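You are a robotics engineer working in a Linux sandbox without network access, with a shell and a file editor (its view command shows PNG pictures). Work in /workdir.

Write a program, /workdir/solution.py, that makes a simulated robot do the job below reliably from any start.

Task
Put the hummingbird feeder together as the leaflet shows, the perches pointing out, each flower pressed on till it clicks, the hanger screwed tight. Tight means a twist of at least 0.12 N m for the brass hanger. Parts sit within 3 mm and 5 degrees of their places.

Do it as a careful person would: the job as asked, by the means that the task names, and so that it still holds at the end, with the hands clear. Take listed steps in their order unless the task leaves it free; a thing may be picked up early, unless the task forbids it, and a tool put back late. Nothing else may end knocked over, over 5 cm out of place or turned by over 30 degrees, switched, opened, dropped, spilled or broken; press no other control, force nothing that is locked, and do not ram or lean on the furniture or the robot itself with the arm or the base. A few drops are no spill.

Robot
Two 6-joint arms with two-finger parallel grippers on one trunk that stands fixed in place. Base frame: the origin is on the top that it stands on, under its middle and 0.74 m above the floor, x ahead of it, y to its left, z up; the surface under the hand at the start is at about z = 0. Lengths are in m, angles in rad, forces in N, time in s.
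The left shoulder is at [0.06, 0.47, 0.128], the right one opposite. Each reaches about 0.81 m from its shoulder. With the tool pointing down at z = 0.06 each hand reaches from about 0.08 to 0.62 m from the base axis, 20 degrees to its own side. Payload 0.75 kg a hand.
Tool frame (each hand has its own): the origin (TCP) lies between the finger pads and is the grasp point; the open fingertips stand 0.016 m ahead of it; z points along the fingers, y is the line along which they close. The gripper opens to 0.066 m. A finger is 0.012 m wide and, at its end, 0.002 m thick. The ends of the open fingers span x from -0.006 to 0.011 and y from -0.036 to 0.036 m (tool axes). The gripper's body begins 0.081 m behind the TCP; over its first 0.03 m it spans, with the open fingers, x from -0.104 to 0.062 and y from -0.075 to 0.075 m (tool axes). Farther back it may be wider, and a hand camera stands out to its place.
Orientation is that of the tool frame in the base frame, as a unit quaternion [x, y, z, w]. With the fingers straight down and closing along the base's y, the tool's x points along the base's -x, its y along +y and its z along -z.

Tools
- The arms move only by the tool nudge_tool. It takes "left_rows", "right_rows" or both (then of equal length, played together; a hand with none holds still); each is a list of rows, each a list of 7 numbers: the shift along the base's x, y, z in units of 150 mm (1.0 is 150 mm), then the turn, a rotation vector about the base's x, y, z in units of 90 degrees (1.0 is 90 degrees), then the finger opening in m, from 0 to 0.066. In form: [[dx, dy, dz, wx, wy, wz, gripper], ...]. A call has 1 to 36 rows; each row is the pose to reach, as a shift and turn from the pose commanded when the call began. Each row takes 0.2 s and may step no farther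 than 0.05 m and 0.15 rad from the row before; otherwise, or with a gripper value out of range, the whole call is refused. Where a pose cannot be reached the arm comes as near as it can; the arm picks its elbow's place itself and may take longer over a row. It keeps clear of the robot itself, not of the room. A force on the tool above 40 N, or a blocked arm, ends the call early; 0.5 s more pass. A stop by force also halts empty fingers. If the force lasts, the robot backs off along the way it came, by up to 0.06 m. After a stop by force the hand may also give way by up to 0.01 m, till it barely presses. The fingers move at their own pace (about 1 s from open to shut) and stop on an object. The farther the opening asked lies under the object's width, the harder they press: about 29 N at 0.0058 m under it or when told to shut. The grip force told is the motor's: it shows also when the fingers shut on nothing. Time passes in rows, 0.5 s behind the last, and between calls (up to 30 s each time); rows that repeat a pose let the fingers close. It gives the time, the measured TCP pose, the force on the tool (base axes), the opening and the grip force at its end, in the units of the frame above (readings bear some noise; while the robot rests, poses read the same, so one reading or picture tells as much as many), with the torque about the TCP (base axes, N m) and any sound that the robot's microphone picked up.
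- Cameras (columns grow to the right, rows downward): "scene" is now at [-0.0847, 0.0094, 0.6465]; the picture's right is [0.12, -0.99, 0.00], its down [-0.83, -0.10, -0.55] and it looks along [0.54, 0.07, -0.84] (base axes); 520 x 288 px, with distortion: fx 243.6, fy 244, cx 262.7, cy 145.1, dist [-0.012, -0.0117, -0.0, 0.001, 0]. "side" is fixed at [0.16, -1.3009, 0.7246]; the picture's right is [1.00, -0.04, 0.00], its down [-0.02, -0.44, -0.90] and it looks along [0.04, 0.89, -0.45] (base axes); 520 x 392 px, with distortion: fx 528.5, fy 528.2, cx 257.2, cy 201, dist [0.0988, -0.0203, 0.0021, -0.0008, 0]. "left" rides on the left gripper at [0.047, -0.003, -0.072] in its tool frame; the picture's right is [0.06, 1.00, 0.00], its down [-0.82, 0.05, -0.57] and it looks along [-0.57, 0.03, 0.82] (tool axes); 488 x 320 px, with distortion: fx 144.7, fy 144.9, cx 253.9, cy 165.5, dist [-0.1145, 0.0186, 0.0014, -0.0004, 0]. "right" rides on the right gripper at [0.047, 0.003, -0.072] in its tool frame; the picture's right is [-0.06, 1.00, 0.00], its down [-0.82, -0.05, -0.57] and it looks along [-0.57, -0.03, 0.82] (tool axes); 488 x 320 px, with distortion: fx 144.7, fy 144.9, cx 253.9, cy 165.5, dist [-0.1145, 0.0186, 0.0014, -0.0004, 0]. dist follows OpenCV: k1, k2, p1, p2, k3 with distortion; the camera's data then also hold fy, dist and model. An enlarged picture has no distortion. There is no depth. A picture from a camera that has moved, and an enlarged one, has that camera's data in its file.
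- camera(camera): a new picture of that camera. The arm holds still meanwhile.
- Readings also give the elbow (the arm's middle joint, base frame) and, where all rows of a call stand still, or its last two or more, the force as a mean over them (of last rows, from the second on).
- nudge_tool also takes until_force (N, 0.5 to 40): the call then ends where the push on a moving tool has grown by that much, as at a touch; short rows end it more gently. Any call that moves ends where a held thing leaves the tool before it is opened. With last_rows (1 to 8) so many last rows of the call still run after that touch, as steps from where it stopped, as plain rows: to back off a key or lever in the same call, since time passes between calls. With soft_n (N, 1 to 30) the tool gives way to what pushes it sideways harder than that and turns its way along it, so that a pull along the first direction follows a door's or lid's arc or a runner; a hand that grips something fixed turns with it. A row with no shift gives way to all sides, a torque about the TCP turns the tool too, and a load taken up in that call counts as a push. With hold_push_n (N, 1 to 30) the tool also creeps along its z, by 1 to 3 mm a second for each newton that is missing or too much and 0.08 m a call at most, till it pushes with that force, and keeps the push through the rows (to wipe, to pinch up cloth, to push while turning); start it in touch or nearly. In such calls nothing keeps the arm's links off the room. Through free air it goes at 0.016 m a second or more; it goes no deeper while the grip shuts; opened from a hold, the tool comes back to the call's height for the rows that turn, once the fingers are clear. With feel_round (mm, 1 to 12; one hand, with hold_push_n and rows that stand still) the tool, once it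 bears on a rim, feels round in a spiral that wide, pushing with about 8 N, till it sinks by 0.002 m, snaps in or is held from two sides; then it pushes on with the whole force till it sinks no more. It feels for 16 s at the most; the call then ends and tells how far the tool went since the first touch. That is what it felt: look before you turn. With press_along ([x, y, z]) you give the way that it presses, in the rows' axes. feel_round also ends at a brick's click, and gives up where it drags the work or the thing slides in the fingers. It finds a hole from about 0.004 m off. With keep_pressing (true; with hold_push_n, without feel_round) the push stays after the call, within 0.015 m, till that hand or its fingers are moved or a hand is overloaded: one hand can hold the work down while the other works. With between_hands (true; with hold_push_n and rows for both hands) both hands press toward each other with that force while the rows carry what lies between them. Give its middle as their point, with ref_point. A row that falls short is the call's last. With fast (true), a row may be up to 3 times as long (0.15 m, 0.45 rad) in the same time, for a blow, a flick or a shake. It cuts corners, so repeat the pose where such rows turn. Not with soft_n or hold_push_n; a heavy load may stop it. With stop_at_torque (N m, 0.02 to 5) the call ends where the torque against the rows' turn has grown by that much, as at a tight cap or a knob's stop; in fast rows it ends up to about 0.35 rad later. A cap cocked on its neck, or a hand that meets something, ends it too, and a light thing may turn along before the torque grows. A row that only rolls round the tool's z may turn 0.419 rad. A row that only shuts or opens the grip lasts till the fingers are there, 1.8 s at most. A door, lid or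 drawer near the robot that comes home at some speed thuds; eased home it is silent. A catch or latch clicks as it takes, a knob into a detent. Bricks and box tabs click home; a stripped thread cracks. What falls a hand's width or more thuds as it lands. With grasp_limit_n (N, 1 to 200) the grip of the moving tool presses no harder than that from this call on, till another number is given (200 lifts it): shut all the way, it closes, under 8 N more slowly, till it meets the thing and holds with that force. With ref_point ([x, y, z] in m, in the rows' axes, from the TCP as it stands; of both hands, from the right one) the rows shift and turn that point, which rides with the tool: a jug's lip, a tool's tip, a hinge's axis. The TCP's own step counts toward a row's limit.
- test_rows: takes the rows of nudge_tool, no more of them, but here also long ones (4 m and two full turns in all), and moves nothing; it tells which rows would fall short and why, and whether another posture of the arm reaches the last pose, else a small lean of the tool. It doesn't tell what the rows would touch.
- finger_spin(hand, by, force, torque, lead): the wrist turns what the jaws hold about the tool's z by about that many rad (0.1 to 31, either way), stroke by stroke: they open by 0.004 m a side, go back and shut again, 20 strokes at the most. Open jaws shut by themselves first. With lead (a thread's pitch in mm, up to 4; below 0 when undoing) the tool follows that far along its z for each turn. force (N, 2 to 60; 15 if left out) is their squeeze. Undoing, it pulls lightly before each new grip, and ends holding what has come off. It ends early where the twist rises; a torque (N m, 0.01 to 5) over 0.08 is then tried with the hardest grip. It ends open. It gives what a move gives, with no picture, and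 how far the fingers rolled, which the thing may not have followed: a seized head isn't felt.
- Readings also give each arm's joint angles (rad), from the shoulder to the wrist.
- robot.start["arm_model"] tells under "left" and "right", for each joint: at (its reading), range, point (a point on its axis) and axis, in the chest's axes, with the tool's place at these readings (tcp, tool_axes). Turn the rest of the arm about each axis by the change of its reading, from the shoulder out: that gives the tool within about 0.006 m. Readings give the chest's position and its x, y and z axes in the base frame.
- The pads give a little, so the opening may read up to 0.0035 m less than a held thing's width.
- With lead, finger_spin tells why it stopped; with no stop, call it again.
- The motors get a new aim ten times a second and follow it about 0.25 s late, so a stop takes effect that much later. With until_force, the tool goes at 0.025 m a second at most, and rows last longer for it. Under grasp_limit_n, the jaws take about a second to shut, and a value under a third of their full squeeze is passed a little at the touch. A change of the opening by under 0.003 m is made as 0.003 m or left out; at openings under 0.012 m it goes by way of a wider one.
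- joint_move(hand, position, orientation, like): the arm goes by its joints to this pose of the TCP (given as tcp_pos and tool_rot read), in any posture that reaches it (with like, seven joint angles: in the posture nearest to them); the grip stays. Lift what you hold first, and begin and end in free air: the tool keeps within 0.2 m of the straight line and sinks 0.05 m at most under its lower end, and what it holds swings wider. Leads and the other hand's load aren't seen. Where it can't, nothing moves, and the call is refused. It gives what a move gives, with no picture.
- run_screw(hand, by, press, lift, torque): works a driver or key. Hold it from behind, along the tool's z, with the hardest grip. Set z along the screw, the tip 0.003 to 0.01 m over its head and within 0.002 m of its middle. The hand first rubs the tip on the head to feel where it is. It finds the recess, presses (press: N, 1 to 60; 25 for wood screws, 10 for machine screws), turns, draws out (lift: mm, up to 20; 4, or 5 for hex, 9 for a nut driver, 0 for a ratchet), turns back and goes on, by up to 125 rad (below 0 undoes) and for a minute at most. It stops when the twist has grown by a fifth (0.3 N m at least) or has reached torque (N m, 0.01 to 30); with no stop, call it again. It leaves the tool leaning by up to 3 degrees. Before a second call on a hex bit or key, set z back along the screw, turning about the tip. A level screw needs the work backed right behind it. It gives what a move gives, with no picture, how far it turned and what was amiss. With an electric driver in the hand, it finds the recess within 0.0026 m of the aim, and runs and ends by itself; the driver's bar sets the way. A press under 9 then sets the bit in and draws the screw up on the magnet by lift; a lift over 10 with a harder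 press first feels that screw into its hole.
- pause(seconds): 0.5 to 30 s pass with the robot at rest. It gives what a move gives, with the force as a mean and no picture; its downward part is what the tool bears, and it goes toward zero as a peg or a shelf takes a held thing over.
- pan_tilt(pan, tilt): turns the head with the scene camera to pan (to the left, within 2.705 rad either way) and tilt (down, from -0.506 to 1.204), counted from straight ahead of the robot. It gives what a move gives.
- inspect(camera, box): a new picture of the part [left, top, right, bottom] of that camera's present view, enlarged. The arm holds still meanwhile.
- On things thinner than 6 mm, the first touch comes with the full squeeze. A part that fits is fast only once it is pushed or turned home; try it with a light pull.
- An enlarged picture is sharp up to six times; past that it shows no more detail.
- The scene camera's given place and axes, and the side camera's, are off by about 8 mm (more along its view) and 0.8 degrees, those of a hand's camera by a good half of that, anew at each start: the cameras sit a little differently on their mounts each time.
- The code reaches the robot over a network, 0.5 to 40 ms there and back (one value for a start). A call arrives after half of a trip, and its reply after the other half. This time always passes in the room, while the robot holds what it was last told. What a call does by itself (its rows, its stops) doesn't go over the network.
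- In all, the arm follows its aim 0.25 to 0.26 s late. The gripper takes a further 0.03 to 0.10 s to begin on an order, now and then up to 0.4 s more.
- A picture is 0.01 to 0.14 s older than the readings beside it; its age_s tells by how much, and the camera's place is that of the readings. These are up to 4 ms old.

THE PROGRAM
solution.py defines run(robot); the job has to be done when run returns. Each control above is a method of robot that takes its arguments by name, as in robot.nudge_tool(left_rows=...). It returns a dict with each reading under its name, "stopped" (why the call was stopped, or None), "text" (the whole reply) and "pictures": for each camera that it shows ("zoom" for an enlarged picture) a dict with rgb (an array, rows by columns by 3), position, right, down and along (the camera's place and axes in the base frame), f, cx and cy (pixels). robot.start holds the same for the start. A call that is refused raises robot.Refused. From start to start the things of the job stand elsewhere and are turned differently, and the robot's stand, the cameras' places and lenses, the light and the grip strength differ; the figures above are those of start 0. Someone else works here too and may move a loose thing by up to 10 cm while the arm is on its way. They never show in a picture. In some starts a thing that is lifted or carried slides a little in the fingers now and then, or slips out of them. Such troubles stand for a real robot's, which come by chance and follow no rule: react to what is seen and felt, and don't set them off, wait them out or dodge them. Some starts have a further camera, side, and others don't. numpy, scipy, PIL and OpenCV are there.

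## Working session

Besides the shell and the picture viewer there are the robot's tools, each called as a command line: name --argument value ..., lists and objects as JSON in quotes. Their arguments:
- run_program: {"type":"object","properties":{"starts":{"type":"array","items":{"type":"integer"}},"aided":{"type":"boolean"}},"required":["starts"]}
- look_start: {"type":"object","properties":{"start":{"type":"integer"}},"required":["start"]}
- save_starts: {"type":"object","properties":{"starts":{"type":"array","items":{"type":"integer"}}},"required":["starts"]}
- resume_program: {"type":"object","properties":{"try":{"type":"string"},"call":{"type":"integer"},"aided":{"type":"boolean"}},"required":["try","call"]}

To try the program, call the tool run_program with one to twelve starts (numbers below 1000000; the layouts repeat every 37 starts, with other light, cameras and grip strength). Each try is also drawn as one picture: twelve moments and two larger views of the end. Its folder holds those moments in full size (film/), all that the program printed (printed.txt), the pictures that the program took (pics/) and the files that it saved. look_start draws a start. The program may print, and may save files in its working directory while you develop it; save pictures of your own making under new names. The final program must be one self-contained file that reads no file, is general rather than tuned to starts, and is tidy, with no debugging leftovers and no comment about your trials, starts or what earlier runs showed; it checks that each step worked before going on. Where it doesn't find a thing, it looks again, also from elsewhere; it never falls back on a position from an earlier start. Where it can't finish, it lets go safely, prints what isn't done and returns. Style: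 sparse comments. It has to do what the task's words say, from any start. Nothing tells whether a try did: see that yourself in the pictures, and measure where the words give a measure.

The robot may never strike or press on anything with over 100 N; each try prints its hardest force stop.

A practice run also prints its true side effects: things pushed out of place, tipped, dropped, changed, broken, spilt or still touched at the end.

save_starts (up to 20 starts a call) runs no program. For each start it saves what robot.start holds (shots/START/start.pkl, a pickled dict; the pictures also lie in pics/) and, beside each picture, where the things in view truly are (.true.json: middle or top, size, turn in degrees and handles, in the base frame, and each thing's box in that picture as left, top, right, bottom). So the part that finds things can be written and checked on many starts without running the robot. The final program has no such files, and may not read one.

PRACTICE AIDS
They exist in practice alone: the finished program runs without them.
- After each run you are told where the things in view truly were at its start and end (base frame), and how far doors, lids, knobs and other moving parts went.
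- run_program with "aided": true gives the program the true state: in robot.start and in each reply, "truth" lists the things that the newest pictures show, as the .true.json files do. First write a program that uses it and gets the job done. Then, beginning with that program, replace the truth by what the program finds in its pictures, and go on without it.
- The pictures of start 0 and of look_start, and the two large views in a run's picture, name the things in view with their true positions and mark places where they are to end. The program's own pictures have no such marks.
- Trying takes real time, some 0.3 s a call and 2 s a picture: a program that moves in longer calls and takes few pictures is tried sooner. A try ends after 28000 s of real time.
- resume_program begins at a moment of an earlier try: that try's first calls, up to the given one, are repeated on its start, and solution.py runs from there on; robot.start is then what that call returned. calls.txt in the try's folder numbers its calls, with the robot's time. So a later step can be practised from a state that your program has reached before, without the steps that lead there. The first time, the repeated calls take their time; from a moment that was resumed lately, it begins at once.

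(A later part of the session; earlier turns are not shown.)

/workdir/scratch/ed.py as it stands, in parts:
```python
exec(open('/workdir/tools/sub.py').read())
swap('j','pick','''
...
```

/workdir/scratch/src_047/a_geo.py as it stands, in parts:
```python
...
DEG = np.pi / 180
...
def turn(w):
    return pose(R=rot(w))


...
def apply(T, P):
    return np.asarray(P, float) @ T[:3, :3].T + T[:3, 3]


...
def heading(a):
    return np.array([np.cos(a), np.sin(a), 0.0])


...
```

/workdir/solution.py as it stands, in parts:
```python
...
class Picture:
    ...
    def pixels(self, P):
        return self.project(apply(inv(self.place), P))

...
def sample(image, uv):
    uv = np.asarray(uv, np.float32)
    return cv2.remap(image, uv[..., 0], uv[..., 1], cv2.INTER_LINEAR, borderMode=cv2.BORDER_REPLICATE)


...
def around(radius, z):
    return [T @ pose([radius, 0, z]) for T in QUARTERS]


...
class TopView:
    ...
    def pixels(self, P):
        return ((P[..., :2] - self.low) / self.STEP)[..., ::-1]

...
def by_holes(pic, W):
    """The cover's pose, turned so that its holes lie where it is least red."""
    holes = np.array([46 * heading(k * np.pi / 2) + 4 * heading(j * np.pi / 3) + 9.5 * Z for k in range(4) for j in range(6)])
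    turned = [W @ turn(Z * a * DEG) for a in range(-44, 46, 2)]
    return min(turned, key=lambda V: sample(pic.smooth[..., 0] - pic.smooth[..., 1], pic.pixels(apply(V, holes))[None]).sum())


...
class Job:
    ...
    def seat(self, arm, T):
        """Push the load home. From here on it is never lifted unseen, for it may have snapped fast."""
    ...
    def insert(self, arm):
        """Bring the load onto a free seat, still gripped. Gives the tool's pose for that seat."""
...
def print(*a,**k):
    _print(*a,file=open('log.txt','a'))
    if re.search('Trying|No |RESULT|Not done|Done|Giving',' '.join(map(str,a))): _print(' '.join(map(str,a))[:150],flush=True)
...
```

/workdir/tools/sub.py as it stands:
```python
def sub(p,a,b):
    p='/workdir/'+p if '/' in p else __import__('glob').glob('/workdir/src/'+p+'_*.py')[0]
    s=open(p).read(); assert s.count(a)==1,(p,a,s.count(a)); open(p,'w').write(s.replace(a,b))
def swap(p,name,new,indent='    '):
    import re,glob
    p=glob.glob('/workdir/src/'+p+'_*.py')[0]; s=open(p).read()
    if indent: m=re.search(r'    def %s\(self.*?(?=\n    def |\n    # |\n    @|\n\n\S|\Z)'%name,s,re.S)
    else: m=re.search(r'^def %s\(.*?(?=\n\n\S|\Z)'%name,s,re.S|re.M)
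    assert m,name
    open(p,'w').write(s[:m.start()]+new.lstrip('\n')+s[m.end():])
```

```bash
cd /workdir && cat src/d_fit.py src/e_parts.py
```

```text
def ramp(v, lo, hi):
    return np.clip((v - lo) / (hi - lo), 0, 1)


def tint(pic, name):
    """How well each pixel suits a part's colour, from 0 to 1."""
    if name not in pic.tints:
        h, s, v = np.moveaxis(cv2.cvtColor(pic.smooth / 255, cv2.COLOR_RGB2HSV), 2, 0)

        def hue(mid, full, none):
            return ramp(np.abs(wrap(h - mid, 360)), none, full)

        if name == "red":
            out = hue(-8, 15, 23) * ramp(s, 0.15, 0.35) * ramp(v, 0.05, 0.12)
        elif name == "yellow":
            out = hue(52, 12, 20) * ramp(s, 0.42, 0.62) * ramp(v, 0.1, 0.25)
        elif name == "brass":
            out = hue(45, 14, 24) * ramp(s, 0.48, 0.68) * ramp(v, 0.08, 0.2)
        elif name == "gilt":
            out = hue(45, 16, 30) * (ramp(s, 0.35, 0.7) / 2 + ramp(pic.smooth[..., 1] - pic.smooth[..., 2], 20, 130) * 1.3)
        elif name == "green":
            out = hue(112, 30, 45) * ramp(s, 0.25, 0.42)
        elif name == "teal":
            out = hue(174, 14, 26) * ramp(s, 0.25, 0.45) * ramp(v, 0.1, 0.25)
        elif name == "blue":
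            out = hue(212, 14, 22) * ramp(s, 0.28, 0.42)
        elif name == "brown":
            out = hue(19, 5, 9) * ramp(s, 0.3, 0.42)
        elif name == "wood":
            out = hue(38, 16, 26) * ramp(s, 0.14, 0.22)
        elif name == "dark":
            out = ramp(v, 0.5, 0.2) * ramp(s * v, 0.16, 0.08)
        elif name == "dim":
            r, g, b = np.moveaxis(pic.smooth + 25, 2, 0)
            out = 1.2 * (1 - v) + 5 * np.minimum((np.minimum(r, b) * 3 + np.maximum(r, b)) / (4 * g), 1.05)
        elif name == "slate":
            r, g, b = np.moveaxis(pic.smooth + 25, 2, 0)
            out = ramp((r + b) / (2 * g), 0.96, 0.99) * ramp(np.abs(r - b) / g, 0.26, 0.14) * ramp(g, 200, 160)
        else:
            out = ramp(pic.smooth.min(2) / 255, 0.3, 1.0) * 2.5
        pic.tints[name] = out.astype(np.float32)
    return pic.tints[name]


class Outline:
    """The edges that a picture should show of a model at the pose W."""

    def __init__(self, pic, model, W, spacing=4.0):
        self.pic, T = pic, inv(pic.place) @ W
        eye = inv(T)[:3, 3]
        pixel = norm(eye) / pic.f
        P, D, side, owner = model.edges(eye, spacing * pixel, 1.5 * pixel)
        Q, D = apply(T, P), D @ T[:3, :3].T
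        uv = pic.project(Q)
        keep = pic.shows(uv, 3) & (Q[:, 2] > 15) & pic.clear(apply(W, P))
        self.share = (keep & (side != 0)).sum() / max(1, (side != 0).sum())
        P, Q, D, uv, side = P[keep], Q[keep], D[keep], uv[keep], side[keep]
        self.P, self.uv, self.outer, self.colours = P, uv, side != 0, np.array(model.colours)[owner[keep]]
        self.tangent = unit(pic.project(Q + 0.05 * D) - uv)
        away = pic.project(Q + 0.05 * unit(np.cross(D, Q)) * np.where(side < 0, -1, 1)[:, None]) - uv
        self.normal = self.tangent[:, ::-1] * [1, -1]
        self.normal *= np.sign((self.normal * away).sum(1))[:, None]

    def search(self, reach):
        """Find the places and strengths of the best steps in the picture across each edge point."""
        s = np.arange(-reach - 3, reach + 4)
        grid = self.uv[:, None] + s[None, :, None] * self.normal[:, None]
        line = sum(sample(self.pic.smooth, grid + k * self.tangent[:, None]) for k in (-1.3, 0, 1.3)) / 3
        step = norm(line[:, 2:] - line[:, :-2])
        a, b, c = step[:, 1:-3], step[:, 2:-2], step[:, 3:-1]
        strength = np.where((b >= a) & (b > c), b * b / (b * b + 14.0 ** 2), 0)
        place = s[3:-3] + 0.5 * (a - c) / np.minimum(a - 2 * b + c, -1e-6) * (strength > 0)
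        own = np.zeros(grid.shape[:2])
        for colour in set(self.colours):
            own[self.colours == colour] = sample(tint(self.pic, colour), grid[self.colours == colour])
        drop = ramp(own[:, 1:-5] - own[:, 5:-1], -0.02, 0.2)
        strength = strength * np.where(self.outer[:, None], 0.08 + drop, 0.6)
        best = np.argsort(-strength, 1)[:, :6]
        self.steps, self.strength = np.take_along_axis(place, best, 1), np.take_along_axis(strength, best, 1)

    def pull(self, W, blur, swell):
        """Normal equations for a shift and turn of the model in its own axes. The outline may be `swell` pixels too wide."""
        T = inv(self.pic.place) @ W
        Q = apply(T, self.P)
        uv = self.pic.project(Q)
        G = np.column_stack([((self.pic.project(Q + 0.01 * a) - uv) * self.normal).sum(1) for a in T[:3, :3].T]) * 100
        spread = uv - uv.mean(0)
        J = np.column_stack([G, np.cross(self.P, G), (spread * self.normal).sum(1) / norm(spread).mean()])
        off = self.steps - ((uv - self.uv) * self.normal).sum(1)[:, None]
        self.met = np.minimum(1, (self.strength * np.exp(-0.5 * (off / 1.2) ** 2)).max(1) / 0.5)
        share = self.strength * np.exp(-0.5 * (off / blur) ** 2)
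        total = share.sum(1) + 1e-9
        weight = total / (total + 0.15) * np.minimum(1, total + 0.3) * min(1, 80 / len(total)) / (0.5 * blur) ** 2
        H, g = J.T @ (J * weight[:, None]), J.T @ (weight * (share * off).sum(1) / total)
        tie = H[:6, 6] / (H[6, 6] + swell ** -2)
        return H[:6, :6] - np.outer(tie, H[6, :6]), g[:6] - tie * g[6]


def nudged(T, d):
    """T shifted and turned by d, in its own axes."""
    return T @ pose(d[:3], rot(d[3:]))


def difference(A, B):
    """The nudge from A to B."""
    off = inv(A) @ B
    return np.r_[off[:3, 3], rotvec(off)]


def trust(shift, degrees, R=np.eye(3), at=(0, 0, 0)):
    """Weights for a prior with these spreads of the point `at`, along and about the axes R."""
    lever = np.eye(6)
    lever[:3, 3:] = np.cross(np.eye(3), at).T
    root = np.kron(np.eye(2), R.T) @ lever / np.r_[np.broadcast_to(shift, 3), np.broadcast_to(degrees, 3) * DEG][:, None]
    return root.T @ root


class Fit:
    """A model's edges pulled onto those of some pictures. `score` is the share of its outline that was met.

    The prior holds the weights of six deviations from `expected`, the first guess if there is none.
    The cameras of all pictures but the first may be a little off their places."""

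    def __init__(self, pics, model, W, reach, prior, expected=None, swell=0.01):
        expected = W if expected is None else expected
        self.pics, self.model = pics, model
        self.W, self.score, self.inner, self.share = W, 0.0, 0.0, 0.0
        drift = np.zeros(3 + 3 * len(pics))
        moves = np.tile(np.eye(6, len(drift)), (len(pics), 1, 1))
        for k in range(1, len(pics)):
            moves[k, :3, 3 + 3 * k:6 + 3 * k] = np.eye(3)
        damping = np.diag(np.r_[[0.02] * 3, [30] * 3, np.full(len(drift) - 6, 1.5)])
        for span, blurs in ((reach, np.geomspace(reach / 2, 2, 6)), (5, (2, 1.5, 1.2, 1, 1)), (3, (1, 0.8, 0.8))):
            lines = [(Outline(pic, model, nudged(W, S @ drift)), S) for pic, S in zip(pics, moves)]
            lines = [(line, S) for line, S in lines if line.outer.sum() >= 8]
            if not lines:
                return
            for line, _ in lines:
                line.search(int(span))
            for blur in blurs:
                A = damping + moves[0].T @ prior @ moves[0]
                b = moves[0].T @ prior @ difference(W, expected) - damping @ drift
                for line, S in lines:
                    H, g = line.pull(nudged(W, S @ drift), blur, swell)
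                    A, b = A + S.T @ H @ S, b + S.T @ g
                step = np.linalg.solve(A, b)
                W, drift[6:] = nudged(W, step[:6]), drift[6:] + step[6:]
        lines = [line for line, _ in lines]
        self.W, self.weights, self.share = W, H, max(line.share for line in lines)
        self.score = np.mean([line.met[line.outer].mean() for line in lines])
        self.inner = np.mean([line.met[~line.outer].sum() / max(8, (~line.outer).sum()) for line in lines])


def slide(pic, model, W, reach):
    """Swing the model across the picture to where its outline suits its colour best."""
    line = Outline(pic, model, W, spacing=6.0)
    if line.outer.sum() < 8:
        return W, 0.0
    stride = max(1.5, reach / 14)
    s = np.arange(-14, 15) * stride
    shifts, score = np.stack(np.meshgrid(s, s), -1).reshape(-1, 1, 2), 0
    for colour in set(line.colours[line.outer]):
        own = cv2.GaussianBlur(tint(pic, colour), (0, 0), stride * 0.7)
        mine = line.outer & (line.colours == colour)
        uv, out = line.uv[mine] + shifts, 1.5 * stride * line.normal[mine]
        score += np.clip(sample(own, uv - out) - sample(own, uv + out), -0.2, 0.6).sum(1) / 0.6 / line.outer.sum()
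    best = np.argmax(score * (1 - 0.1 * (norm(shifts[:, 0]) / reach) ** 2))
    a, b = pic.rays(line.uv.mean(0) + [(0, 0), shifts[best, 0]]) @ pic.place[:3, :3].T
    eye, middle = pic.place[:3, 3], apply(W, line.P.mean(0))
    return pose((align(a, b) - np.eye(3)) @ (middle - eye)) @ W, score[best]
QUARTERS = [turn(Z * k * np.pi / 2) for k in range(4)]
TIPS = np.array([2.5, 0, 15.3])
ROD_TOP = 94


class Hold:
    """A way to grip a part: the point between the jaws, the width there and how far the tips reach past it.

    `sides` gives a penalty for each direction, in the part's axes, in which the camera may stand.
    `pads` is where the point is to be in the tool's axes."""

    def __init__(self, point, width, depth, sides=None, x=TIPS[0]):
        self.point, self.width, self.depth, self.sides = np.array(point, float), width, depth, sides or {0: 0}
        self.pads, self.opening = np.array([x, 0, TIPS[2] - depth]), min(66, round(width + 12))


class Kind:
    """A sort of part.

    Its seats are poses in the basin's axes, and it fits them in `spins` ways. Lowered onto one, it can first
    catch at the height `entry`, and is out of everything's way at `clear`. `mark` is the middle of its bulk."""

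    def __init__(self, name, model, mark, holds, seats=(), spins=24, entry=0.0, clear=45.0, squeeze=200):
        self.name, self.model, self.mark, self.holds = name, model, np.array(mark, float), holds
        self.seats, self.spins, self.entry, self.clear, self.squeeze = seats, spins, entry, clear, squeeze
        self.colour, self.points = dict(dim="slate", gilt="brass").get(model.colours[0], model.colours[0]), model.points()
        self.radius = norm(self.points - self.mark).max()
        self.bounds = Model(None, [Tube(norm(flat(self.points)).max(), 0, self.points[:, 2].max())])
        self.wide = self.bounds.shapes[0].outer > 60

    def lowest(self, W):
        return apply(W, self.points)[:, 2].min()


def basin_shapes():
    shapes = [Tube(70, 29, 30, 67, drawn="tT"), Tube(69.8, 1.7, 29, 65, drawn="b"), Tube(65, 1, 3, drawn=""),
              Tube(8, 3, 54, drawn="s")]
    for T in QUARTERS:
        at = apply(T, [46, 0, 0])
        shapes += [box((66, 92), (-9.05, 9.05), (0.55, 7.5), T), box((79.1, 86.9), (-3.9, 3.9), (7.5, 21.7), T),
                   Tube(8.1, 3, 43.6, at=at, drawn="s"), Tube(5.45, 30, 45.6, at=at, drawn="t")]
    return shapes


def perch_shapes():
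    return [box((-7.35, 7.35), (-7.35, 7.35), (0, 16)), box((-4.45, 4.45), (-4.45, 4.45), (15.99, 16.01), solid=False),
            box((6.35, 31), (-2.9, 2.9), (0.8, 5.4)), Tube(2.8, -24, 24, at=(31, 0, 3), R=rot(X * np.pi / 2))]


def cover_shapes():
    holes = [Tube(8.2, 0, 9.5, at=apply(T, [46, 0, 0]), solid=False, drawn="t") for T in QUARTERS]
    return [Tube(74.2, 0, 9.5, drawn="tb"), Tube(16, 9.5, 34, 8.4, drawn="tTs")] + holes


def flower_shapes():
    petals = [Tube(8.85, 20, 22.4, at=9.1 * heading(k * 72 * DEG), drawn="tb") for k in range(5)]
    return [Tube(11.4, 0, 20, 9.1, drawn="bsB"), Tube(4.5, 20, 22.41, drawn="t", solid=False),
            Tube(8, 20, 22.3, drawn="")] + petals


def hanger_shapes():
    shapes = [Tube(12, 0, 16), Tube(2.3, 16, 50, drawn="s")]
    for k in range(16):
        out = np.array([np.cos(k * np.pi / 8), 0, np.sin(k * np.pi / 8)])
        shapes.append(Tube(2.3, -2.75, 2.75, at=out * 12.6 + Z * 62.6, R=frame(np.cross(out, Y), Y), drawn="s"))
    return shapes


def around(radius, z):
    return [T @ pose([radius, 0, z]) for T in QUARTERS]


BASIN = Kind("basin", Model("white", basin_shapes()).plus(Model("brass", [Tube(2.5, 54, ROD_TOP, drawn="ts")])),
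             (0, 0, 20), [Hold((0, 0, 45), 16, 7), Hold((0, 0, 73), 5, 7, {0: 2})])
PERCH = Kind("perch", Model("red", perch_shapes()), (2, 0, 9),
             [Hold((0, 0, 10.5), 14.7, 4.3, {180: 0, 0: 0.8, 90: 1, 270: 1}),
              Hold((0, 0, 13.5), 14.7, 2.5, {180: 1, 0: 1.8, 90: 2, 270: 2}),
              Hold((19, 0, 3.5), 5.8, 2.5, {180: 2, 0: 2.5})],
             around(83, 7.5), spins=1, entry=14.2)
GASKET = Kind("gasket", Model("teal", [Tube(70, 8.2, 10.5, 62.7, drawn="tbT"), Tube(65, 0, 8.2, 62.7, drawn="bB")]),
              (0, 0, 6), [Hold((0, 66.35, 9), 7.3, 3, {0: 0, 180: 0})], [pose(Z * 21.8)],
              entry=9.5, clear=86, squeeze=13)
COVER = Kind("cover", Model("red", cover_shapes()), (0, 0, 10), [Hold((0, 0, 22), 32, 8)],
             [pose(Z * 27)], spins=4, entry=24.3, clear=80)
GUARD = Kind("bee guard", Model("dim", [Tube(4.2, 1.5, 15.3, drawn="s"), Tube(3, 0, 2, drawn="b"),
                                        Tube(7.45, 15.3, 23.4), Tube(5.5, 20, 24.8, drawn="t")]),
             (0, 0, 17), [Hold((0, 0, 19.8), 14.9, 3.3), Hold((0, 0, 7), 8.4, 3, {0: 0.5})], around(46, 29.6), entry=16)
FLOWER = Kind("flower", Model("yellow", flower_shapes()), (0, 0, 16),
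              [Hold((0, 0, 21.2), 35.4, 5), Hold((0, 0, 7), 22.8, 4, {0: 1})], around(46, 36.8), entry=18.3)
MOAT = Kind("ant moat", Model("green", [Tube(25, 20, 21, 21.8, drawn="tT"), Tube(22, 0, 20, 21, drawn="b"),
                                        Tube(21.8, 0, 3, 3.5, drawn=""), Tube(8, 3, 25, 3.5, drawn="tTs")]),
            (0, 0, 14), [Hold((0, 0, 20), 16, 5), Hold((0, 0, 20.5), 50, 5, {0: 1.5})], [pose(Z * 60.8)],
            entry=33.2, clear=56, squeeze=16)
HANGER = Kind("hanger", Model("gilt", hanger_shapes()), (0, 0, 9), [Hold((0, 0, 9.5), 24, 4.5, x=1)],
              [pose(Z * 90)], entry=5, clear=31)
STEPS = [PERCH, GASKET, COVER, GUARD, FLOWER, MOAT, HANGER]


@functools.lru_cache(None)
def fingers(gap):
    tip = [(x, y, TIPS[2]) for y in (0, 1.5) for x in (8, -2)]
    waist = [(x, y, -25) for y in (4, 20) for x in (15.8, -16.6)]
    knee = [(x, y, z) for y in (4.5, 23) for x, z in ((23, -40), (30, -50), (26, -60), (-25, -55))]
    shapes = []
    for side in (-1, 1):
        for corners, lines in ((tip + waist, [(0, 1), (0, 2), (0, 4), (2, 6), (1, 5)]), (waist + knee, [])):
            shapes.append(Block([(x, side * (gap / 2 + y), z) for x, y, z in corners], lines=lines))
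    return Model("dark", shapes)


@functools.lru_cache(None)
def gripper(gap):
    """The fingers with the rail, the camera, the motor and the wrist."""
    def slab(profile, half):
        return Block([(x, y, z) for x, z in profile for y in (-half, half)])

    return fingers(gap).plus(Model("dark", [
        box((-20, 20), (-75, 75), (-95, -73)), slab([(35, -66), (57, -70), (65, -82), (44, -135), (0, -95)], 22),
        slab([(0, -81), (-95, -96), (-104, -121), (-60, -135), (0, -135)], 27), box((-35, 44), (-35, 35), (-205, -95))]))


@functools.lru_cache(None)
def corners(gap):
    return np.vstack([shape.corners for shape in gripper(gap).shapes])
```

```bash
cd /workdir && cat src/i_plan.py; python3 tools/build.py src/*.py && python3 - <<'EOF'
import ast,re
s=open('/workdir/solution.py').read(); t=ast.parse(s)
names=set()
for n in ast.walk(t):
    if isinstance(n,(ast.FunctionDef,ast.ClassDef)): names.add(n.name)
    if isinstance(n,ast.Name) and isinstance(n.ctx,ast.Store): names.add(n.id)
    if isinstance(n,ast.Attribute) and isinstance(n.ctx,ast.Store): names.add(n.attr)
    if isinstance(n,ast.arg): names.add(n.arg)
for n in sorted(names):
    if len(re.findall(r'\b'+n+r'\b',s))<2: print('once:',n)
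print([l for l in s.split('\n') if '#' in l])
print(re.findall(r'.*(?:truth|open\(|pickle|import ).*',s))
print(max(len(l) for l in s.split('\n')), sum(len(l)>120 for l in s.split('\n')))
EOF
```

```text
class Grasp:
    """A part between the jaws. H is its pose in the tool's axes; `skew` is what the closing jaws will turn away."""

    def __init__(self, kind, hold, H, skew=np.eye(4)):
        self.kind, self.hold, self.H, self.skew = kind, hold, H, skew
        self.point, self.opening = apply(inv(H), hold.pads), hold.opening

    def tool(self, W):
        return W @ inv(self.H) @ self.skew

    def stand_off(self):
        """How far back the fingers are well clear of the part."""
        return max(45, 28 - apply(self.H, self.kind.points)[:, 2].min())


@functools.lru_cache(None)
def grips(kind):
    """Tool poses, in a part's axes, in which the hand meets it only at a hold, each with a penalty."""
    found = []
    for hold in kind.holds:
        for side, pitch in itertools.product(hold.sides, range(-168, 181, 12)):
            G = downward(hold.point, side * DEG, pitch * DEG) @ pose(-hold.pads)
            if gripper(hold.width + 2).distance(apply(inv(G), kind.points)) > -0.1:
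                found.append((hold, G, hold.sides[side] + abs(pitch) / 30))
    return found


@functools.lru_cache(None)
def probes(gap):
    """Points on the ends of the fingers, and on the rest of the hand."""
    P = gripper(gap).points()
    return P[P[:, 2] > -12][::2], P[(P[:, 2] < -25) & (P[:, 2] > -140)][::9]


def body_cost(arm, top, T, gap):
    """How near the hand comes to the things on the table, to the leaflet behind them and to the robot."""
    P = apply(T, probes(gap)[1])
    clearance = arm.clearance(T, gap)
    if P[:, 2].min() < 6 or clearance < -4:
        return np.inf
    things = np.clip(sample(top.heights, top.pixels(P)[None])[0] + 10 - P[:, 2], 0, 60).max() / 6
    leaflet = max(0, (P[:, 0] - 0.5 * P[:, 2]).max() - 455) / 15
    return things + leaflet + 2.5 * ramp(clearance, 20, -4)


class Surroundings:
    """The heights of what a picture shows round a part."""

    def __init__(self, pic, kind, W):
        floor = kind.lowest(W)
        self.pic, self.table = pic, floor if floor < 5 else floor - 10 if floor < 15 else 0
        grid = np.stack(np.meshgrid(np.arange(0, pic.width, 2), np.arange(0, pic.height, 2)), -1)
        far = pic.depth(pic.ground(grid, 0), pic.hidden + [(kind.model, W)], 1.8).reshape(grid.shape[:2])
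        other = cv2.resize(np.isinf(far).astype(np.float32), (pic.width, pic.height))
        self.heights = self.table + np.maximum(10 * tint(pic, "wood"), 32 * ramp(clutter(pic), 0.3, 0.7)) * other

    def cost(self, T, *gaps):
        P = apply(T, np.vstack([probes(gap)[0] for gap in gaps]))
        sunk = np.clip(sample(self.heights, self.pic.pixels(P)[None])[0] + 1 - P[:, 2], 0, 8)
        return np.sort(sunk)[-16:].mean() / 1.8


def possible_grasps(arm, top, pic, kind, W):
    """All ways to grip a part where it lies: their costs, their numbers among its grips, and the grasps."""
    around, level = Surroundings(pic, kind, W), bearing(W[:3, :3].T @ Z)
    spins, skews = level + np.arange(24) * 15 * DEG, [(0, 0)]
    if kind is PERCH:
        spins, skews = [0], list(itertools.product((0, -13, 13), (0, -20, 20)))
    elif kind is FLOWER:
        spins = np.r_[spins, (18 + 36 * np.arange(10)) * DEG]
    found = []
    for (number, (hold, G, cost)), spin, skew in itertools.product(enumerate(grips(kind)), spins, skews):
        H = inv(turn(Z * spin) @ G)
        askew = swung(np.eye(4), np.array([skew[0], 0, skew[1]]) * DEG, hold.pads)
        T = W @ inv(H) @ askew
        tilt, roll = angle(T[:3, 2], -Z), abs(T[2, 1])
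        short = max(0, around.table + 1.2 - apply(T, corners(hold.opening))[:, 2].min()) if tilt < 1 else np.inf
        if short > 0.7 * hold.depth:
            continue
        grasp = Grasp(kind, hold, pose(Z * short / np.cos(tilt)) @ H, askew)
        T = grasp.tool(W)
        cost += tilt / 1.5 + 2 * roll + short / 3 + norm(np.array(skew)) / 16
        cost += abs(wrap(camera_side(T) - camera_side(arm.tool))) / 8
        if kind is FLOWER:
            cost += abs(wrap(spin / DEG - 18, 36)) / 36
        elif kind is GASKET and angle(W[:3, 2], Z) < 12 * DEG:
            # If it lies askew on the rim, the jaws would pinch that at its low side.
            cost -= W[2, :2] @ grasp.point[:2]
        crowding = around.cost(T, hold.opening + 3, hold.opening - 8)
        if crowding > 1 and not any(skew):
            crowding, grasp.opening = min((crowding, hold.opening), (1 + around.cost(T, hold.opening - 5), hold.opening - 7))
        found.append((cost + crowding + body_cost(arm, top, T, grasp.opening), number, grasp))
    return [entry for entry in found if np.isfinite(entry[0])]


def placement(arm, grasp, basin, seats, solid, slack):
    """The best pose on a free seat, in the basin's axes, for a part in this grasp, or None.

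    `slack` is the reach to be kept in hand; below 9 the other margins shrink with it."""
    kind, options, margin = grasp.kind, [], min(slack, 9) / 3
    if kind is HANGER and angle(grasp.H[:3, 2], -Z) > 28 * DEG:
        return None
    for seat, k in itertools.product(seats, range(kind.spins)):
        goal = seat @ turn(Z * 2 * np.pi * k / kind.spins)
        T = basin @ goal @ inv(grasp.H)
        if angle(T[:3, 2], -Z) > 58 * DEG or apply(T, corners(grasp.opening))[:, 2].min() < margin + 1:
            continue
        cost = abs(wrap(camera_side(T) - camera_side(arm.tool))) / 6 + norm(flat(T[:3, 3]) - arm.shoulder) / 150
        options.append((cost - 0.6 * heading(camera_side(T)) @ unit(flat(basin[:3, 3] - T[:3, 3]) + 20 * Z), goal, T))
    best = (np.inf, None)
    for cost, goal, T in sorted(options, key=lambda option: option[0]):
        if cost < best[0]:
            P = apply(inv(T), solid)
            tips, body = (gripper(round(grasp.hold.width + 3)).distance(P[(P[:, 2] > -12) == end]) for end in (True, False))
            cost += ramp(body, 12, 3) * 2 + arm.strain(raised(T, kind.clear), slack)
            fits = cost < best[0] and tips > margin - 3 and body > margin
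            if fits and arm.admits(raised(T, kind.clear), T, spare=3 * margin - 2):
                best = (cost, goal)
    return best[1]


def free_spot(arm, top, basin):
    """A level, empty place where this arm works at ease."""
    wood = tint(top, "wood") > 0.5
    taken = cv2.morphologyEx((clutter(top) > 0.5).astype(np.uint8), cv2.MORPH_OPEN, top.ring(0, 2)) > 0
    wood = cv2.medianBlur(wood.astype(np.uint8), 9) > 0
    room = np.minimum(np.minimum(np.maximum(top.distances(wood), top.distances(~wood)), 55) + 25, top.distances(taken))
    P = flat(top.P)
    for middle in top.spots(GASKET, 1):
        room = np.minimum(room, norm(P - flat(middle)) - 70)
    room = np.min([room, norm(P - flat(basin[:3, 3])) - 135, norm(P) - 150, 450 - P[..., 0], P[..., 0] - 120,
                   480 - np.abs(P[..., 1])], 0)
    room -= np.maximum(np.abs(norm(P - arm.shoulder) - 330) - 50, 0) / 3
    best = np.unravel_index(room.argmax(), room.shape)
    return P[best] + Z * 10 * wood[best]


def set_down_pose(arm, top, grasp, spot, solid, upright):
    """A tool pose that puts the part down at a spot, upright or on its side with its top toward the arm. Or None."""
    kind, options = grasp.kind, []
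    wanted = 0 if upright else 99 if kind is HANGER else 80
    for degrees in range(-64, 65) if kind is GASKET else range(-48, 57):
        T = downward((0, 0, 0), 0, degrees * DEG)
        P = apply(T @ grasp.H, kind.points)
        T = pose(spot - flat(P.min(0) + P.max(0)) / 2 - Z * P[:, 2].min()) @ T
        lean, P = angle((T @ grasp.H)[:3, 2], Z) / DEG, apply(T, corners(grasp.opening))
        if P[:, 2].min() > spot[2] + 0.5 and P[corners(grasp.opening)[:, 2] < -30, 2].min() > spot[2] + 5:
            options.append((abs(lean - wanted), T))
    off, T = min(options, key=lambda option: option[0], default=(np.inf, None))
    if off > (4 if upright and kind is GUARD else 11):
        return None

    def awkward(T):
        turning = abs(wrap(camera_side(T) - camera_side(arm.tool))) / 6
        facing = camera_side(T) if upright else bearing((T @ grasp.H)[:, 2])
        astray = abs(wrap(facing - bearing(arm.shoulder - spot))) * (0.25 if upright else 2)
        return body_cost(arm, top, T, grasp.opening) + arm.strain(raised(T, 60)) + turning + astray

    for T in sorted((swung(T, Z * k * 20 * DEG, spot) for k in range(18)), key=awkward)[:6]:
        if gripper(grasp.opening).distance(apply(inv(T), solid)) > 12 and arm.admits(raised(T, 60), T):
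            return T


def basin_site(arms, top, seen, bare):
    """A better place for the basin, now at `seen`, with room for its perches and in easy reach of both arms. Or None."""
    beside = norm(flat(top.P - seen[:3, 3]))
    shade = 0 if bare else tint(top, "dark") * (beside < 125)
    taken = (np.maximum(clutter(top), tint(top, "wood")) - shade) * (beside > 62) > 0.5
    room = top.distances(cv2.morphologyEx(taken.astype(np.uint8), cv2.MORPH_OPEN, top.ring(0, 3)) > 0)
    limb = [(0, 0), (35, 0), (30, 30), (62, 0), (50, 50), (68, 25), (68, -25), (85, 20), (85, -20), (100, 0),
            (114, 0), (114, 24), (114, -24)]
    footprint = np.vstack([apply(T, [(x, y, 0) for x, y in limb]) for T in QUARTERS])

    def crowded(W):
        gaps = sample(room, top.pixels(apply(W, footprint))[None])[0]
        return 3 * ramp(gaps.min(), 22, 4) + (gaps < 4).sum() + 2 * ramp(gaps, 40, 10).mean()

    def awkward(W):
        p = flat(W[:3, 3])
        far = sum(max(0, norm(p - arm.shoulder) - easy) / 35 for arm, easy in zip(arms, (465, 505)))
        wrist = ramp(abs(wrap(bearing(W[:, 0]) - bearing(arms[0].shoulder - p), np.pi / 2)), 25 * DEG, 12 * DEG)
        post = ramp(min(norm(flat(apply(W @ T, 185 * X))) for T in QUARTERS), 125, 70)
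        return far + (wrist + 2 * post) * bare

    yaws = bearing(seen[:, 0]) + np.arange(-45, 46, 7.5) * DEG
    best = min((pose([x, y, 0], rot(Z * yaw)) for x in range(200, 350, 10) for y in range(-70, 150, 10) for yaw in yaws),
               key=lambda W: crowded(W) + awkward(W) + difference(seen, W) ** 2 @ [1e-5, 1e-5, 0, 0, 0, 0.1])
    return best if crowded(best) + awkward(best) < crowded(seen) * bare + awkward(seen) - 0.6 else None
["# The ring in which a part's colour should show, and the one in which it should not.", '        # In shade its edges are faint, and those of a shadow as strong.', '            # If it lies askew on the rim, the jaws would pinch that at its low side.', '    # What is known of the feeder.', '    # Looking.', '    # Handling.', '        # If it is all the way down, it has only dragged the feeder aside.', '            # Drawn against the near wall, its far side drops in and the outer finger gets past the rim.', '                # It counts as tight only if it holds again at once under a fresh grip.', '        # The held cover hides the feeder, so the look at the gasket is also the last one at where that stands.', '        # The jaws open while they still pull it outward and down, for it would droop anew if it fell or slid back.', '    # The steps.', '        # Work on the feeder shakes the perches, so they come last. All four must be seen level with no touch between.']
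['import contextlib', 'import copy', 'import functools', 'import itertools', 'import re', 'import cv2', 'import numpy as np', 'from scipy.optimize import least_squares', 'from scipy.spatial import ConvexHull', 'from scipy.spatial.transform import Rotation']
126 28
```

```bash
cd /workdir && python3 - <<'EOF'
exec(open('tools/sub.py').read())
s=open('src/a_geo.py').read()
if not s.startswith('"""'):
    open('src/a_geo.py','w').write('''"""Assembles a hummingbird feeder with two arms. Lengths are in mm, angles in rad, poses are 4 x 4 matrices.

Parts are found by fitting the edges of their models to pictures. Each is looked at again on its seat before it counts.
"""
'''+s)
sub('g','''    holes = np.array([46 * heading(k * np.pi / 2) + 4 * heading(j * np.pi / 3) + 9.5 * Z for k in range(4) for j in range(6)])
    turned = [W @ turn(Z * a * DEG) for a in range(-44, 46, 2)]
    return min(turned, key=lambda V: sample(pic.smooth[..., 0] - pic.smooth[..., 1], pic.pixels(apply(V, holes))[None]).sum())
''','''    holes = np.array([seat[:3, 3] + 4 * heading(k * np.pi / 3) for seat in around(46, 9.5) for k in range(6)])
    turned, redness = [W @ turn(Z * a * DEG) for a in range(-44, 46, 2)], pic.smooth[..., 0] - pic.smooth[..., 1]
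    return min(turned, key=lambda V: sample(redness, pic.pixels(apply(V, holes))[None]).sum())
''')
EOF
python3 tools/build.py src/*.py && python3 -m py_compile solution.py && python3 - <<'EOF'
import sys; sys.path.insert(0,'/workdir')
import solution as s, numpy as np
a=np.array([46 * s.heading(k * np.pi / 2) + 4 * s.heading(j * np.pi / 3) + 9.5 * s.Z for k in range(4) for j in range(6)])
b=np.array([seat[:3, 3] + 4 * s.heading(k * np.pi / 3) for seat in s.around(46, 9.5) for k in range(6)])
print(np.abs(a-b).max(), s.run)
EOF
head -20 solution.py; tail -12 solution.py; wc solution.py; cp -r src scratch/src_053; cp solution.py scratch/final_053.py
```

```text
0.0 <function run at 0x7fc14b835760>
"""Assembles a hummingbird feeder with two arms. Lengths are in mm, angles in rad, poses are 4 x 4 matrices.

Parts are found by fitting the edges of their models to pictures. Each is looked at again on its seat before it counts.
"""
import contextlib
import copy
import functools
import itertools
import re

import cv2
import numpy as np
from scipy.optimize import least_squares
from scipy.spatial import ConvexHull
from scipy.spatial.transform import Rotation

X, Y, Z = np.eye(3)
DEG = np.pi / 180


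        else:
            print(f"Done: the flowers clicked, the hanger is tight, the perches are within {max(self.tilts):.1f} degrees.")


def run(robot):
    job = Job(robot)
    try:
        job.prepare()
        job.assemble()
    except job.mishaps as trouble:
        print("Giving up:", trouble)
    job.finish()
  2204  13988 107740 solution.py
```

run_program --starts '[31,32,33,34,35,36]'

```text
start 31: the program ran to its end; ended at 1195 s after 981 calls; force stops 0; side effects: none; picture: runs/053_start31/film.png
truly, at the start (base frame, m): nectar basin middle [0.276, 0.042, 0.047], turned 66.0 degrees; feeder perch middle [0.205, 0.295, 0.018], turned -95.0 degrees; feeder perch middle [0.271, 0.393, 0.018], turned -4.0 degrees; feeder perch middle [0.171, 0.36, 0.018], turned -112.0 degrees; feeder perch middle [0.268, 0.333, 0.018], turned 90.0 degrees; basin gasket middle [0.391, 0.264, 0.015], turned -90.0 degrees; feeder cover middle [0.38, -0.2, 0.027], turned -90.0 degrees; bee guard middle [0.3, -0.104, 0.023], turned 175.0 degrees; bee guard middle [0.265, -0.175, 0.024], turned -90.0 degrees; bee guard middle [0.359, -0.304, 0.023], turned 172.0 degrees; bee guard middle [0.279, -0.261, 0.023], turned 18.0 degrees; ant moat middle [0.355, 0.382, 0.023], turned -90.0 degrees; feeder flower middle [0.21, -0.093, 0.021], turned 57.0 degrees; feeder flower middle [0.113, -0.075, 0.011], turned -125.0 degrees; feeder flower middle [0.23, -0.259, 0.021], turned 36.0 degrees; feeder flower middle [0.128, -0.281, 0.011], turned -134.0 degrees
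truly, at the end (base frame, m): nectar basin middle [0.222, 0.037, 0.047], turned 94.0 degrees; feeder perch middle [0.158, -0.036, 0.016], turned -131.0 degrees; feeder perch middle [0.295, -0.027, 0.016], turned -41.0 degrees; feeder perch middle [0.149, 0.101, 0.016], turned 139.0 degrees; feeder perch middle [0.286, 0.109, 0.016], turned 49.0 degrees; basin gasket middle [0.222, 0.037, 0.027], turned -85.0 degrees; feeder cover middle [0.222, 0.036, 0.043], turned -87.0 degrees; bee guard middle [0.252, 0.071, 0.042], turned 76.0 degrees; bee guard middle [0.192, 0.003, 0.042], turned 75.0 degrees; bee guard middle [0.188, 0.067, 0.042], turned -26.0 degrees; bee guard middle [0.256, 0.007, 0.042], turned -50.0 degrees; ant moat middle [0.222, 0.036, 0.073], turned -91.0 degrees; feeder flower middle [0.257, 0.007, 0.048], turned -23.0 degrees; feeder flower middle [0.192, 0.002, 0.048], turned 1.0 degrees; feeder flower middle [0.187, 0.067, 0.048], turned -173.0 degrees; feeder flower middle [0.252, 0.071, 0.048], turned 43.0 degrees
Done: the flowers clicked, the hanger is tight, the perches are within 2.1 degrees.

start 32: the program ran to its end; ended at 1232 s after 990 calls; force stops 0; side effects: none; picture: runs/053_start32/film.png
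truly, at the start (base frame, m): nectar basin middle [0.283, 0.021, 0.047], turned 0.0 degrees; feeder perch middle [0.193, 0.193, 0.018], turned 90.0 degrees; feeder perch middle [0.203, 0.302, 0.018], turned 19.0 degrees; feeder perch middle [0.268, 0.193, 0.018], turned 90.0 degrees; feeder perch middle [0.407, 0.105, 0.008], turned -105.0 degrees; basin gasket middle [0.391, 0.214, 0.015], turned -90.0 degrees; feeder cover middle [0.37, -0.183, 0.027], turned 98.0 degrees; bee guard middle [0.378, -0.297, 0.023], turned 2.0 degrees; bee guard middle [0.293, -0.324, 0.023], turned -95.0 degrees; bee guard middle [0.245, -0.122, 0.006], turned -2.0 degrees; bee guard middle [0.417, -0.335, 0.023], turned -137.0 degrees; ant moat middle [0.355, 0.332, 0.023], turned -90.0 degrees; feeder flower middle [0.105, -0.168, 0.011], turned -74.0 degrees; feeder flower middle [0.143, -0.228, 0.011], turned -66.0 degrees; feeder flower middle [0.214, -0.385, 0.014], turned 163.0 degrees; feeder flower middle [0.133, -0.322, 0.011], turned -158.0 degrees
truly, at the end (base frame, m): nectar basin middle [0.197, 0.018, 0.047], turned -2.0 degrees; feeder perch middle [0.126, -0.049, 0.016], turned -137.0 degrees; feeder perch middle [0.263, -0.053, 0.016], turned -46.0 degrees; feeder perch middle [0.13, 0.088, 0.016], turned 134.0 degrees; feeder perch middle [0.267, 0.084, 0.016], turned 43.0 degrees; basin gasket middle [0.197, 0.017, 0.027], turned -78.0 degrees; feeder cover middle [0.197, 0.018, 0.043], turned 88.0 degrees; bee guard middle [0.165, 0.05, 0.042], turned 88.0 degrees; bee guard middle [0.228, -0.015, 0.042], turned -152.0 degrees; bee guard middle [0.163, -0.014, 0.042], turned -152.0 degrees; bee guard middle [0.23, 0.049, 0.042], turned -113.0 degrees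; ant moat middle [0.196, 0.017, 0.073], turned -94.0 degrees; feeder flower middle [0.163, -0.014, 0.048], turned 67.0 degrees; feeder flower middle [0.165, 0.051, 0.048], turned 52.0 degrees; feeder flower middle [0.228, -0.016, 0.048], turned -95.0 degrees; feeder flower middle [0.23, 0.049, 0.048], turned 100.0 degrees
Done: the flowers clicked, the hanger is tight, the perches are within 3.3 degrees.

start 33: the program ran to its end; ended at 1764 s after 1406 calls; force stops 0; side effects: none; picture: runs/053_start33/film.png
truly, at the start (base frame, m): nectar basin middle [0.333, 0.032, 0.047], turned 18.0 degrees; feeder perch middle [0.193, 0.243, 0.018], turned 90.0 degrees; feeder perch middle [0.193, 0.333, 0.018], turned 90.0 degrees; feeder perch middle [0.268, 0.243, 0.018], turned 90.0 degrees; feeder perch middle [0.268, 0.333, 0.018], turned 90.0 degrees; basin gasket middle [0.391, 0.264, 0.015], turned -90.0 degrees; feeder cover middle [0.38, -0.2, 0.027], turned -90.0 degrees; bee guard middle [0.276, -0.145, 0.023], turned -41.0 degrees; bee guard middle [0.374, -0.076, 0.006], turned -123.0 degrees; bee guard middle [0.322, -0.084, 0.013], turned -10.0 degrees; bee guard middle [0.28, -0.212, 0.023], turned -152.0 degrees; ant moat middle [0.255, 0.4, 0.023], turned -95.0 degrees; feeder flower middle [0.145, -0.139, 0.011], turned 89.0 degrees; feeder flower middle [0.1, -0.07, 0.011], turned 71.0 degrees; feeder flower middle [0.115, -0.262, 0.011], turned 108.0 degrees; feeder flower middle [0.148, -0.336, 0.011], turned 57.0 degrees
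truly, at the end (base frame, m): nectar basin middle [0.204, 0.036, 0.047], turned 7.0 degrees; feeder perch middle [0.264, 0.111, 0.016], turned 51.0 degrees; feeder perch middle [0.144, -0.04, 0.016], turned -128.0 degrees; feeder perch middle [0.279, -0.025, 0.016], turned -38.0 degrees; feeder perch middle [0.128, 0.096, 0.016], turned 142.0 degrees; basin gasket middle [0.204, 0.036, 0.027], turned -98.0 degrees; feeder cover middle [0.204, 0.035, 0.043], turned -83.0 degrees; bee guard middle [0.24, 0.008, 0.042], turned -122.0 degrees; bee guard middle [0.232, 0.072, 0.042], turned -153.0 degrees; bee guard middle [0.175, 0.0, 0.042], turned 97.0 degrees; bee guard middle [0.167, 0.064, 0.042], turned -114.0 degrees; ant moat middle [0.203, 0.036, 0.073], turned -104.0 degrees; feeder flower middle [0.24, 0.007, 0.048], turned -20.0 degrees; feeder flower middle [0.175, 0.0, 0.048], turned -143.0 degrees; feeder flower middle [0.168, 0.064, 0.048], turned 126.0 degrees; feeder flower middle [0.233, 0.072, 0.048], turned -141.0 degrees
Trying again: the right arm was stopped: stopped in row 4 (right hand): the held thing left the tool; the commanded pose is now the measured one
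Trying again: the fingers do not get round the bee guard
Trying again: the bee guard is not where it was
Trying again: the fingers do not get round the bee guard
Trying again: the fingers do not get round the bee guard
Trying again: the right arm was stopped: it fell short
No bee guard sits well on the seat.
Trying again: the right arm cannot reach [163.  74. 104.]
No bee guard sits well on the seat.
Trying again: the bee guard does not go onto its seat
Trying again: the fingers do not get round the bee guard
No bee guard sits well on the seat.
Trying again: there is no way to take the bee guard
Trying again: there is no way to take the bee guard
Trying again: there is no way to take the bee guard
Trying again: there is no way to take the bee guard
Trying again: there is no way to take the bee guard
Trying again: there is no way to take the bee guard
Done: the flowers clicked, the hanger is tight, the perches are within 1.7 degrees.

start 34: the program ran to its end; ended at 1893 s after 1446 calls; force stops 0; side effects: none; picture: runs/053_start34/film.png
truly, at the start (base frame, m): nectar basin middle [0.341, 0.112, 0.047], turned 168.0 degrees; feeder perch middle [0.208, 0.454, 0.018], turned 67.0 degrees; feeder perch middle [0.272, 0.352, 0.018], turned -67.0 degrees; feeder perch middle [0.267, 0.249, 0.018], turned 161.0 degrees; feeder perch middle [0.197, 0.322, 0.018], turned -109.0 degrees; basin gasket middle [0.391, 0.314, 0.015], turned -90.0 degrees; feeder cover middle [0.38, -0.15, 0.027], turned -90.0 degrees; bee guard middle [0.431, -0.034, 0.012], turned -21.0 degrees; bee guard middle [0.328, -0.055, 0.023], turned -178.0 degrees; bee guard middle [0.262, -0.203, 0.017], turned 5.0 degrees; bee guard middle [0.253, -0.111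, 0.023], turned 9.0 degrees; ant moat middle [0.355, 0.432, 0.023], turned -90.0 degrees; feeder flower middle [0.115, -0.072, 0.011], turned -137.0 degrees; feeder flower middle [0.197, -0.121, 0.021], turned -90.0 degrees; feeder flower middle [0.128, -0.149, 0.011], turned 120.0 degrees; feeder flower middle [0.25, -0.273, 0.011], turned 54.0 degrees
truly, at the end (base frame, m): nectar basin middle [0.188, 0.11, 0.047], turned -154.0 degrees; feeder perch middle [0.156, 0.019, 0.017], turned -110.0 degrees; feeder perch middle [0.22, 0.201, 0.016], turned 71.0 degrees; feeder perch middle [0.096, 0.141, 0.016], turned 162.0 degrees; feeder perch middle [0.279, 0.078, 0.016], turned -19.0 degrees; basin gasket middle [0.187, 0.109, 0.027], turned -49.0 degrees; feeder cover middle [0.187, 0.109, 0.043], turned -64.0 degrees; bee guard middle [0.203, 0.153, 0.042], turned -12.0 degrees; bee guard middle [0.231, 0.095, 0.042], turned 77.0 degrees; bee guard middle [0.145, 0.124, 0.042], turned 175.0 degrees; bee guard middle [0.173, 0.066, 0.042], turned 144.0 degrees; ant moat middle [0.188, 0.109, 0.073], turned -94.0 degrees; feeder flower middle [0.231, 0.095, 0.048], turned 158.0 degrees; feeder flower middle [0.144, 0.124, 0.048], turned 75.0 degrees; feeder flower middle [0.173, 0.066, 0.048], turned 12.0 degrees; feeder flower middle [0.203, 0.153, 0.048], turned -120.0 degrees
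Trying again: the bee guard is not where it was
Trying again: the fingers do not get round the bee guard
Trying again: the bee guard is not where it was
Trying again: the bee guard is not where it was
No bee guard sits well on the seat.
A perch is off its seat.
Trying again: the fingers did not get the perch
Trying again: the fingers do not get round the bee guard
Done: the flowers clicked, the hanger is tight, the perches are within 3.2 degrees.

start 35: the program ran to its end; ended at 1269 s after 1008 calls; force stops 0; side effects: none; picture: runs/053_start35/film.png
truly, at the start (base frame, m): nectar basin middle [0.318, -0.008, 0.047], turned 67.0 degrees; feeder perch middle [0.193, 0.193, 0.018], turned 90.0 degrees; feeder perch middle [0.184, 0.291, 0.018], turned -161.0 degrees; feeder perch middle [0.272, 0.348, 0.018], turned 125.0 degrees; feeder perch middle [0.257, 0.24, 0.018], turned 22.0 degrees; basin gasket middle [0.391, 0.214, 0.015], turned -90.0 degrees; feeder cover middle [0.38, -0.25, 0.027], turned -90.0 degrees; bee guard middle [0.35, -0.112, 0.006], turned -14.0 degrees; bee guard middle [0.275, -0.255, 0.023], turned 74.0 degrees; bee guard middle [0.331, -0.351, 0.023], turned 7.0 degrees; bee guard middle [0.307, -0.347, 0.023], turned -99.0 degrees; ant moat middle [0.27, 0.152, 0.023], turned -25.0 degrees; feeder flower middle [0.186, -0.104, 0.011], turned 81.0 degrees; feeder flower middle [0.197, -0.221, 0.021], turned -90.0 degrees; feeder flower middle [0.144, -0.312, 0.014], turned 100.0 degrees; feeder flower middle [0.223, -0.375, 0.011], turned -107.0 degrees
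truly, at the end (base frame, m): nectar basin middle [0.216, 0.017, 0.047], turned 88.0 degrees; feeder perch middle [0.287, 0.082, 0.016], turned 43.0 degrees; feeder perch middle [0.145, -0.049, 0.016], turned -137.0 degrees; feeder perch middle [0.15, 0.088, 0.016], turned 133.0 degrees; feeder perch middle [0.282, -0.053, 0.016], turned -46.0 degrees; basin gasket middle [0.216, 0.017, 0.027], turned -48.0 degrees; feeder cover middle [0.216, 0.017, 0.043], turned -93.0 degrees; bee guard middle [0.185, 0.05, 0.042], turned 8.0 degrees; bee guard middle [0.248, -0.017, 0.042], turned -30.0 degrees; bee guard middle [0.183, -0.014, 0.042], turned -152.0 degrees; bee guard middle [0.25, 0.048, 0.042], turned -122.0 degrees; ant moat middle [0.216, 0.016, 0.073], turned -31.0 degrees; feeder flower middle [0.182, -0.014, 0.048], turned -152.0 degrees; feeder flower middle [0.247, -0.017, 0.048], turned -173.0 degrees; feeder flower middle [0.185, 0.051, 0.048], turned -143.0 degrees; feeder flower middle [0.25, 0.048, 0.048], turned 67.0 degrees
Done: the flowers clicked, the hanger is tight, the perches are within 1.9 degrees.

start 36: the program ran to its end; ended at 1198 s after 946 calls; force stops 0; side effects: none; picture: runs/053_start36/film.png
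truly, at the start (base frame, m): nectar basin middle [0.23, -0.009, 0.047], turned 85.0 degrees; feeder perch middle [0.193, 0.193, 0.018], turned 90.0 degrees; feeder perch middle [0.155, 0.287, 0.015], turned 162.0 degrees; feeder perch middle [0.268, 0.193, 0.018], turned 90.0 degrees; feeder perch middle [0.273, 0.308, 0.018], turned 6.0 degrees; basin gasket middle [0.391, 0.214, 0.015], turned -90.0 degrees; feeder cover middle [0.38, -0.25, 0.027], turned -90.0 degrees; bee guard middle [0.238, -0.224, 0.023], turned -3.0 degrees; bee guard middle [0.331, -0.152, 0.023], turned 29.0 degrees; bee guard middle [0.265, -0.275, 0.024], turned -90.0 degrees; bee guard middle [0.337, -0.35, 0.023], turned -180.0 degrees; ant moat middle [0.355, 0.332, 0.023], turned -90.0 degrees; feeder flower middle [0.119, -0.114, 0.011], turned -1.0 degrees; feeder flower middle [0.096, -0.199, 0.011], turned 156.0 degrees; feeder flower middle [0.103, -0.278, 0.011], turned 58.0 degrees; feeder flower middle [0.198, -0.281, 0.021], turned -63.0 degrees
truly, at the end (base frame, m): nectar basin middle [0.224, 0.025, 0.047], turned 94.0 degrees; feeder perch middle [0.297, -0.039, 0.016], turned -40.0 degrees; feeder perch middle [0.152, 0.089, 0.016], turned 139.0 degrees; feeder perch middle [0.16, -0.048, 0.016], turned -133.0 degrees; feeder perch middle [0.288, 0.097, 0.016], turned 49.0 degrees; basin gasket middle [0.224, 0.026, 0.027], turned -71.0 degrees; feeder cover middle [0.225, 0.025, 0.043], turned -86.0 degrees; bee guard middle [0.194, -0.009, 0.042], turned 155.0 degrees; bee guard middle [0.19, 0.055, 0.042], turned 109.0 degrees; bee guard middle [0.258, -0.005, 0.042], turned -141.0 degrees; bee guard middle [0.254, 0.059, 0.042], turned 127.0 degrees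; ant moat middle [0.225, 0.024, 0.073], turned -91.0 degrees; feeder flower middle [0.259, -0.005, 0.048], turned -95.0 degrees; feeder flower middle [0.19, 0.055, 0.048], turned -161.0 degrees; feeder flower middle [0.255, 0.059, 0.048], turned -174.0 degrees; feeder flower middle [0.194, -0.01, 0.048], turned 73.0 degrees
Done: the flowers clicked, the hanger is tight, the perches are within 1.7 degrees.
```

```bash
cd /workdir && ls runs/053_start31 runs/053_start31/film && python3 -c "
from PIL import Image
print(Image.open('runs/053_start31/film.png').size)
import glob
for f in sorted(glob.glob('runs/053_start31/film/*')): 
    try: print(f, Image.open(f).size)
    except Exception as e: print(f)
"; tail -5 runs/053_start31/calls.txt | cut -c1-300
```

```text
runs/053_start31:
calls.txt
film
film.png
pics
printed.txt
solution.py

runs/053_start31/film:
00_0s.png
01_34s.png
02_85s.png
03_125s.png
04_199s.png
05_284s.png
06_438s.png
07_601s.png
08_742s.png
09_868s.png
10_1075s.png
11_1195s.png
(1280, 1000)
runs/053_start31/film/00_0s.png (640, 400)
runs/053_start31/film/01_34s.png (640, 400)
runs/053_start31/film/02_85s.png (640, 400)
runs/053_start31/film/03_125s.png (640, 400)
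runs/053_start31/film/04_199s.png (640, 400)
runs/053_start31/film/05_284s.png (640, 400)
runs/053_start31/film/06_438s.png (640, 400)
runs/053_start31/film/07_601s.png (640, 400)
runs/053_start31/film/08_742s.png (640, 400)
runs/053_start31/film/09_868s.png (640, 400)
runs/053_start31/film/10_1075s.png (640, 400)
runs/053_start31/film/11_1195s.png (640, 400)
977 1186.3 s inspect
978 1187.2 s nudge_tool
979 1188.2 s nudge_tool
980 1189.5 s nudge_tool
981 1194.7 s nudge_tool
```

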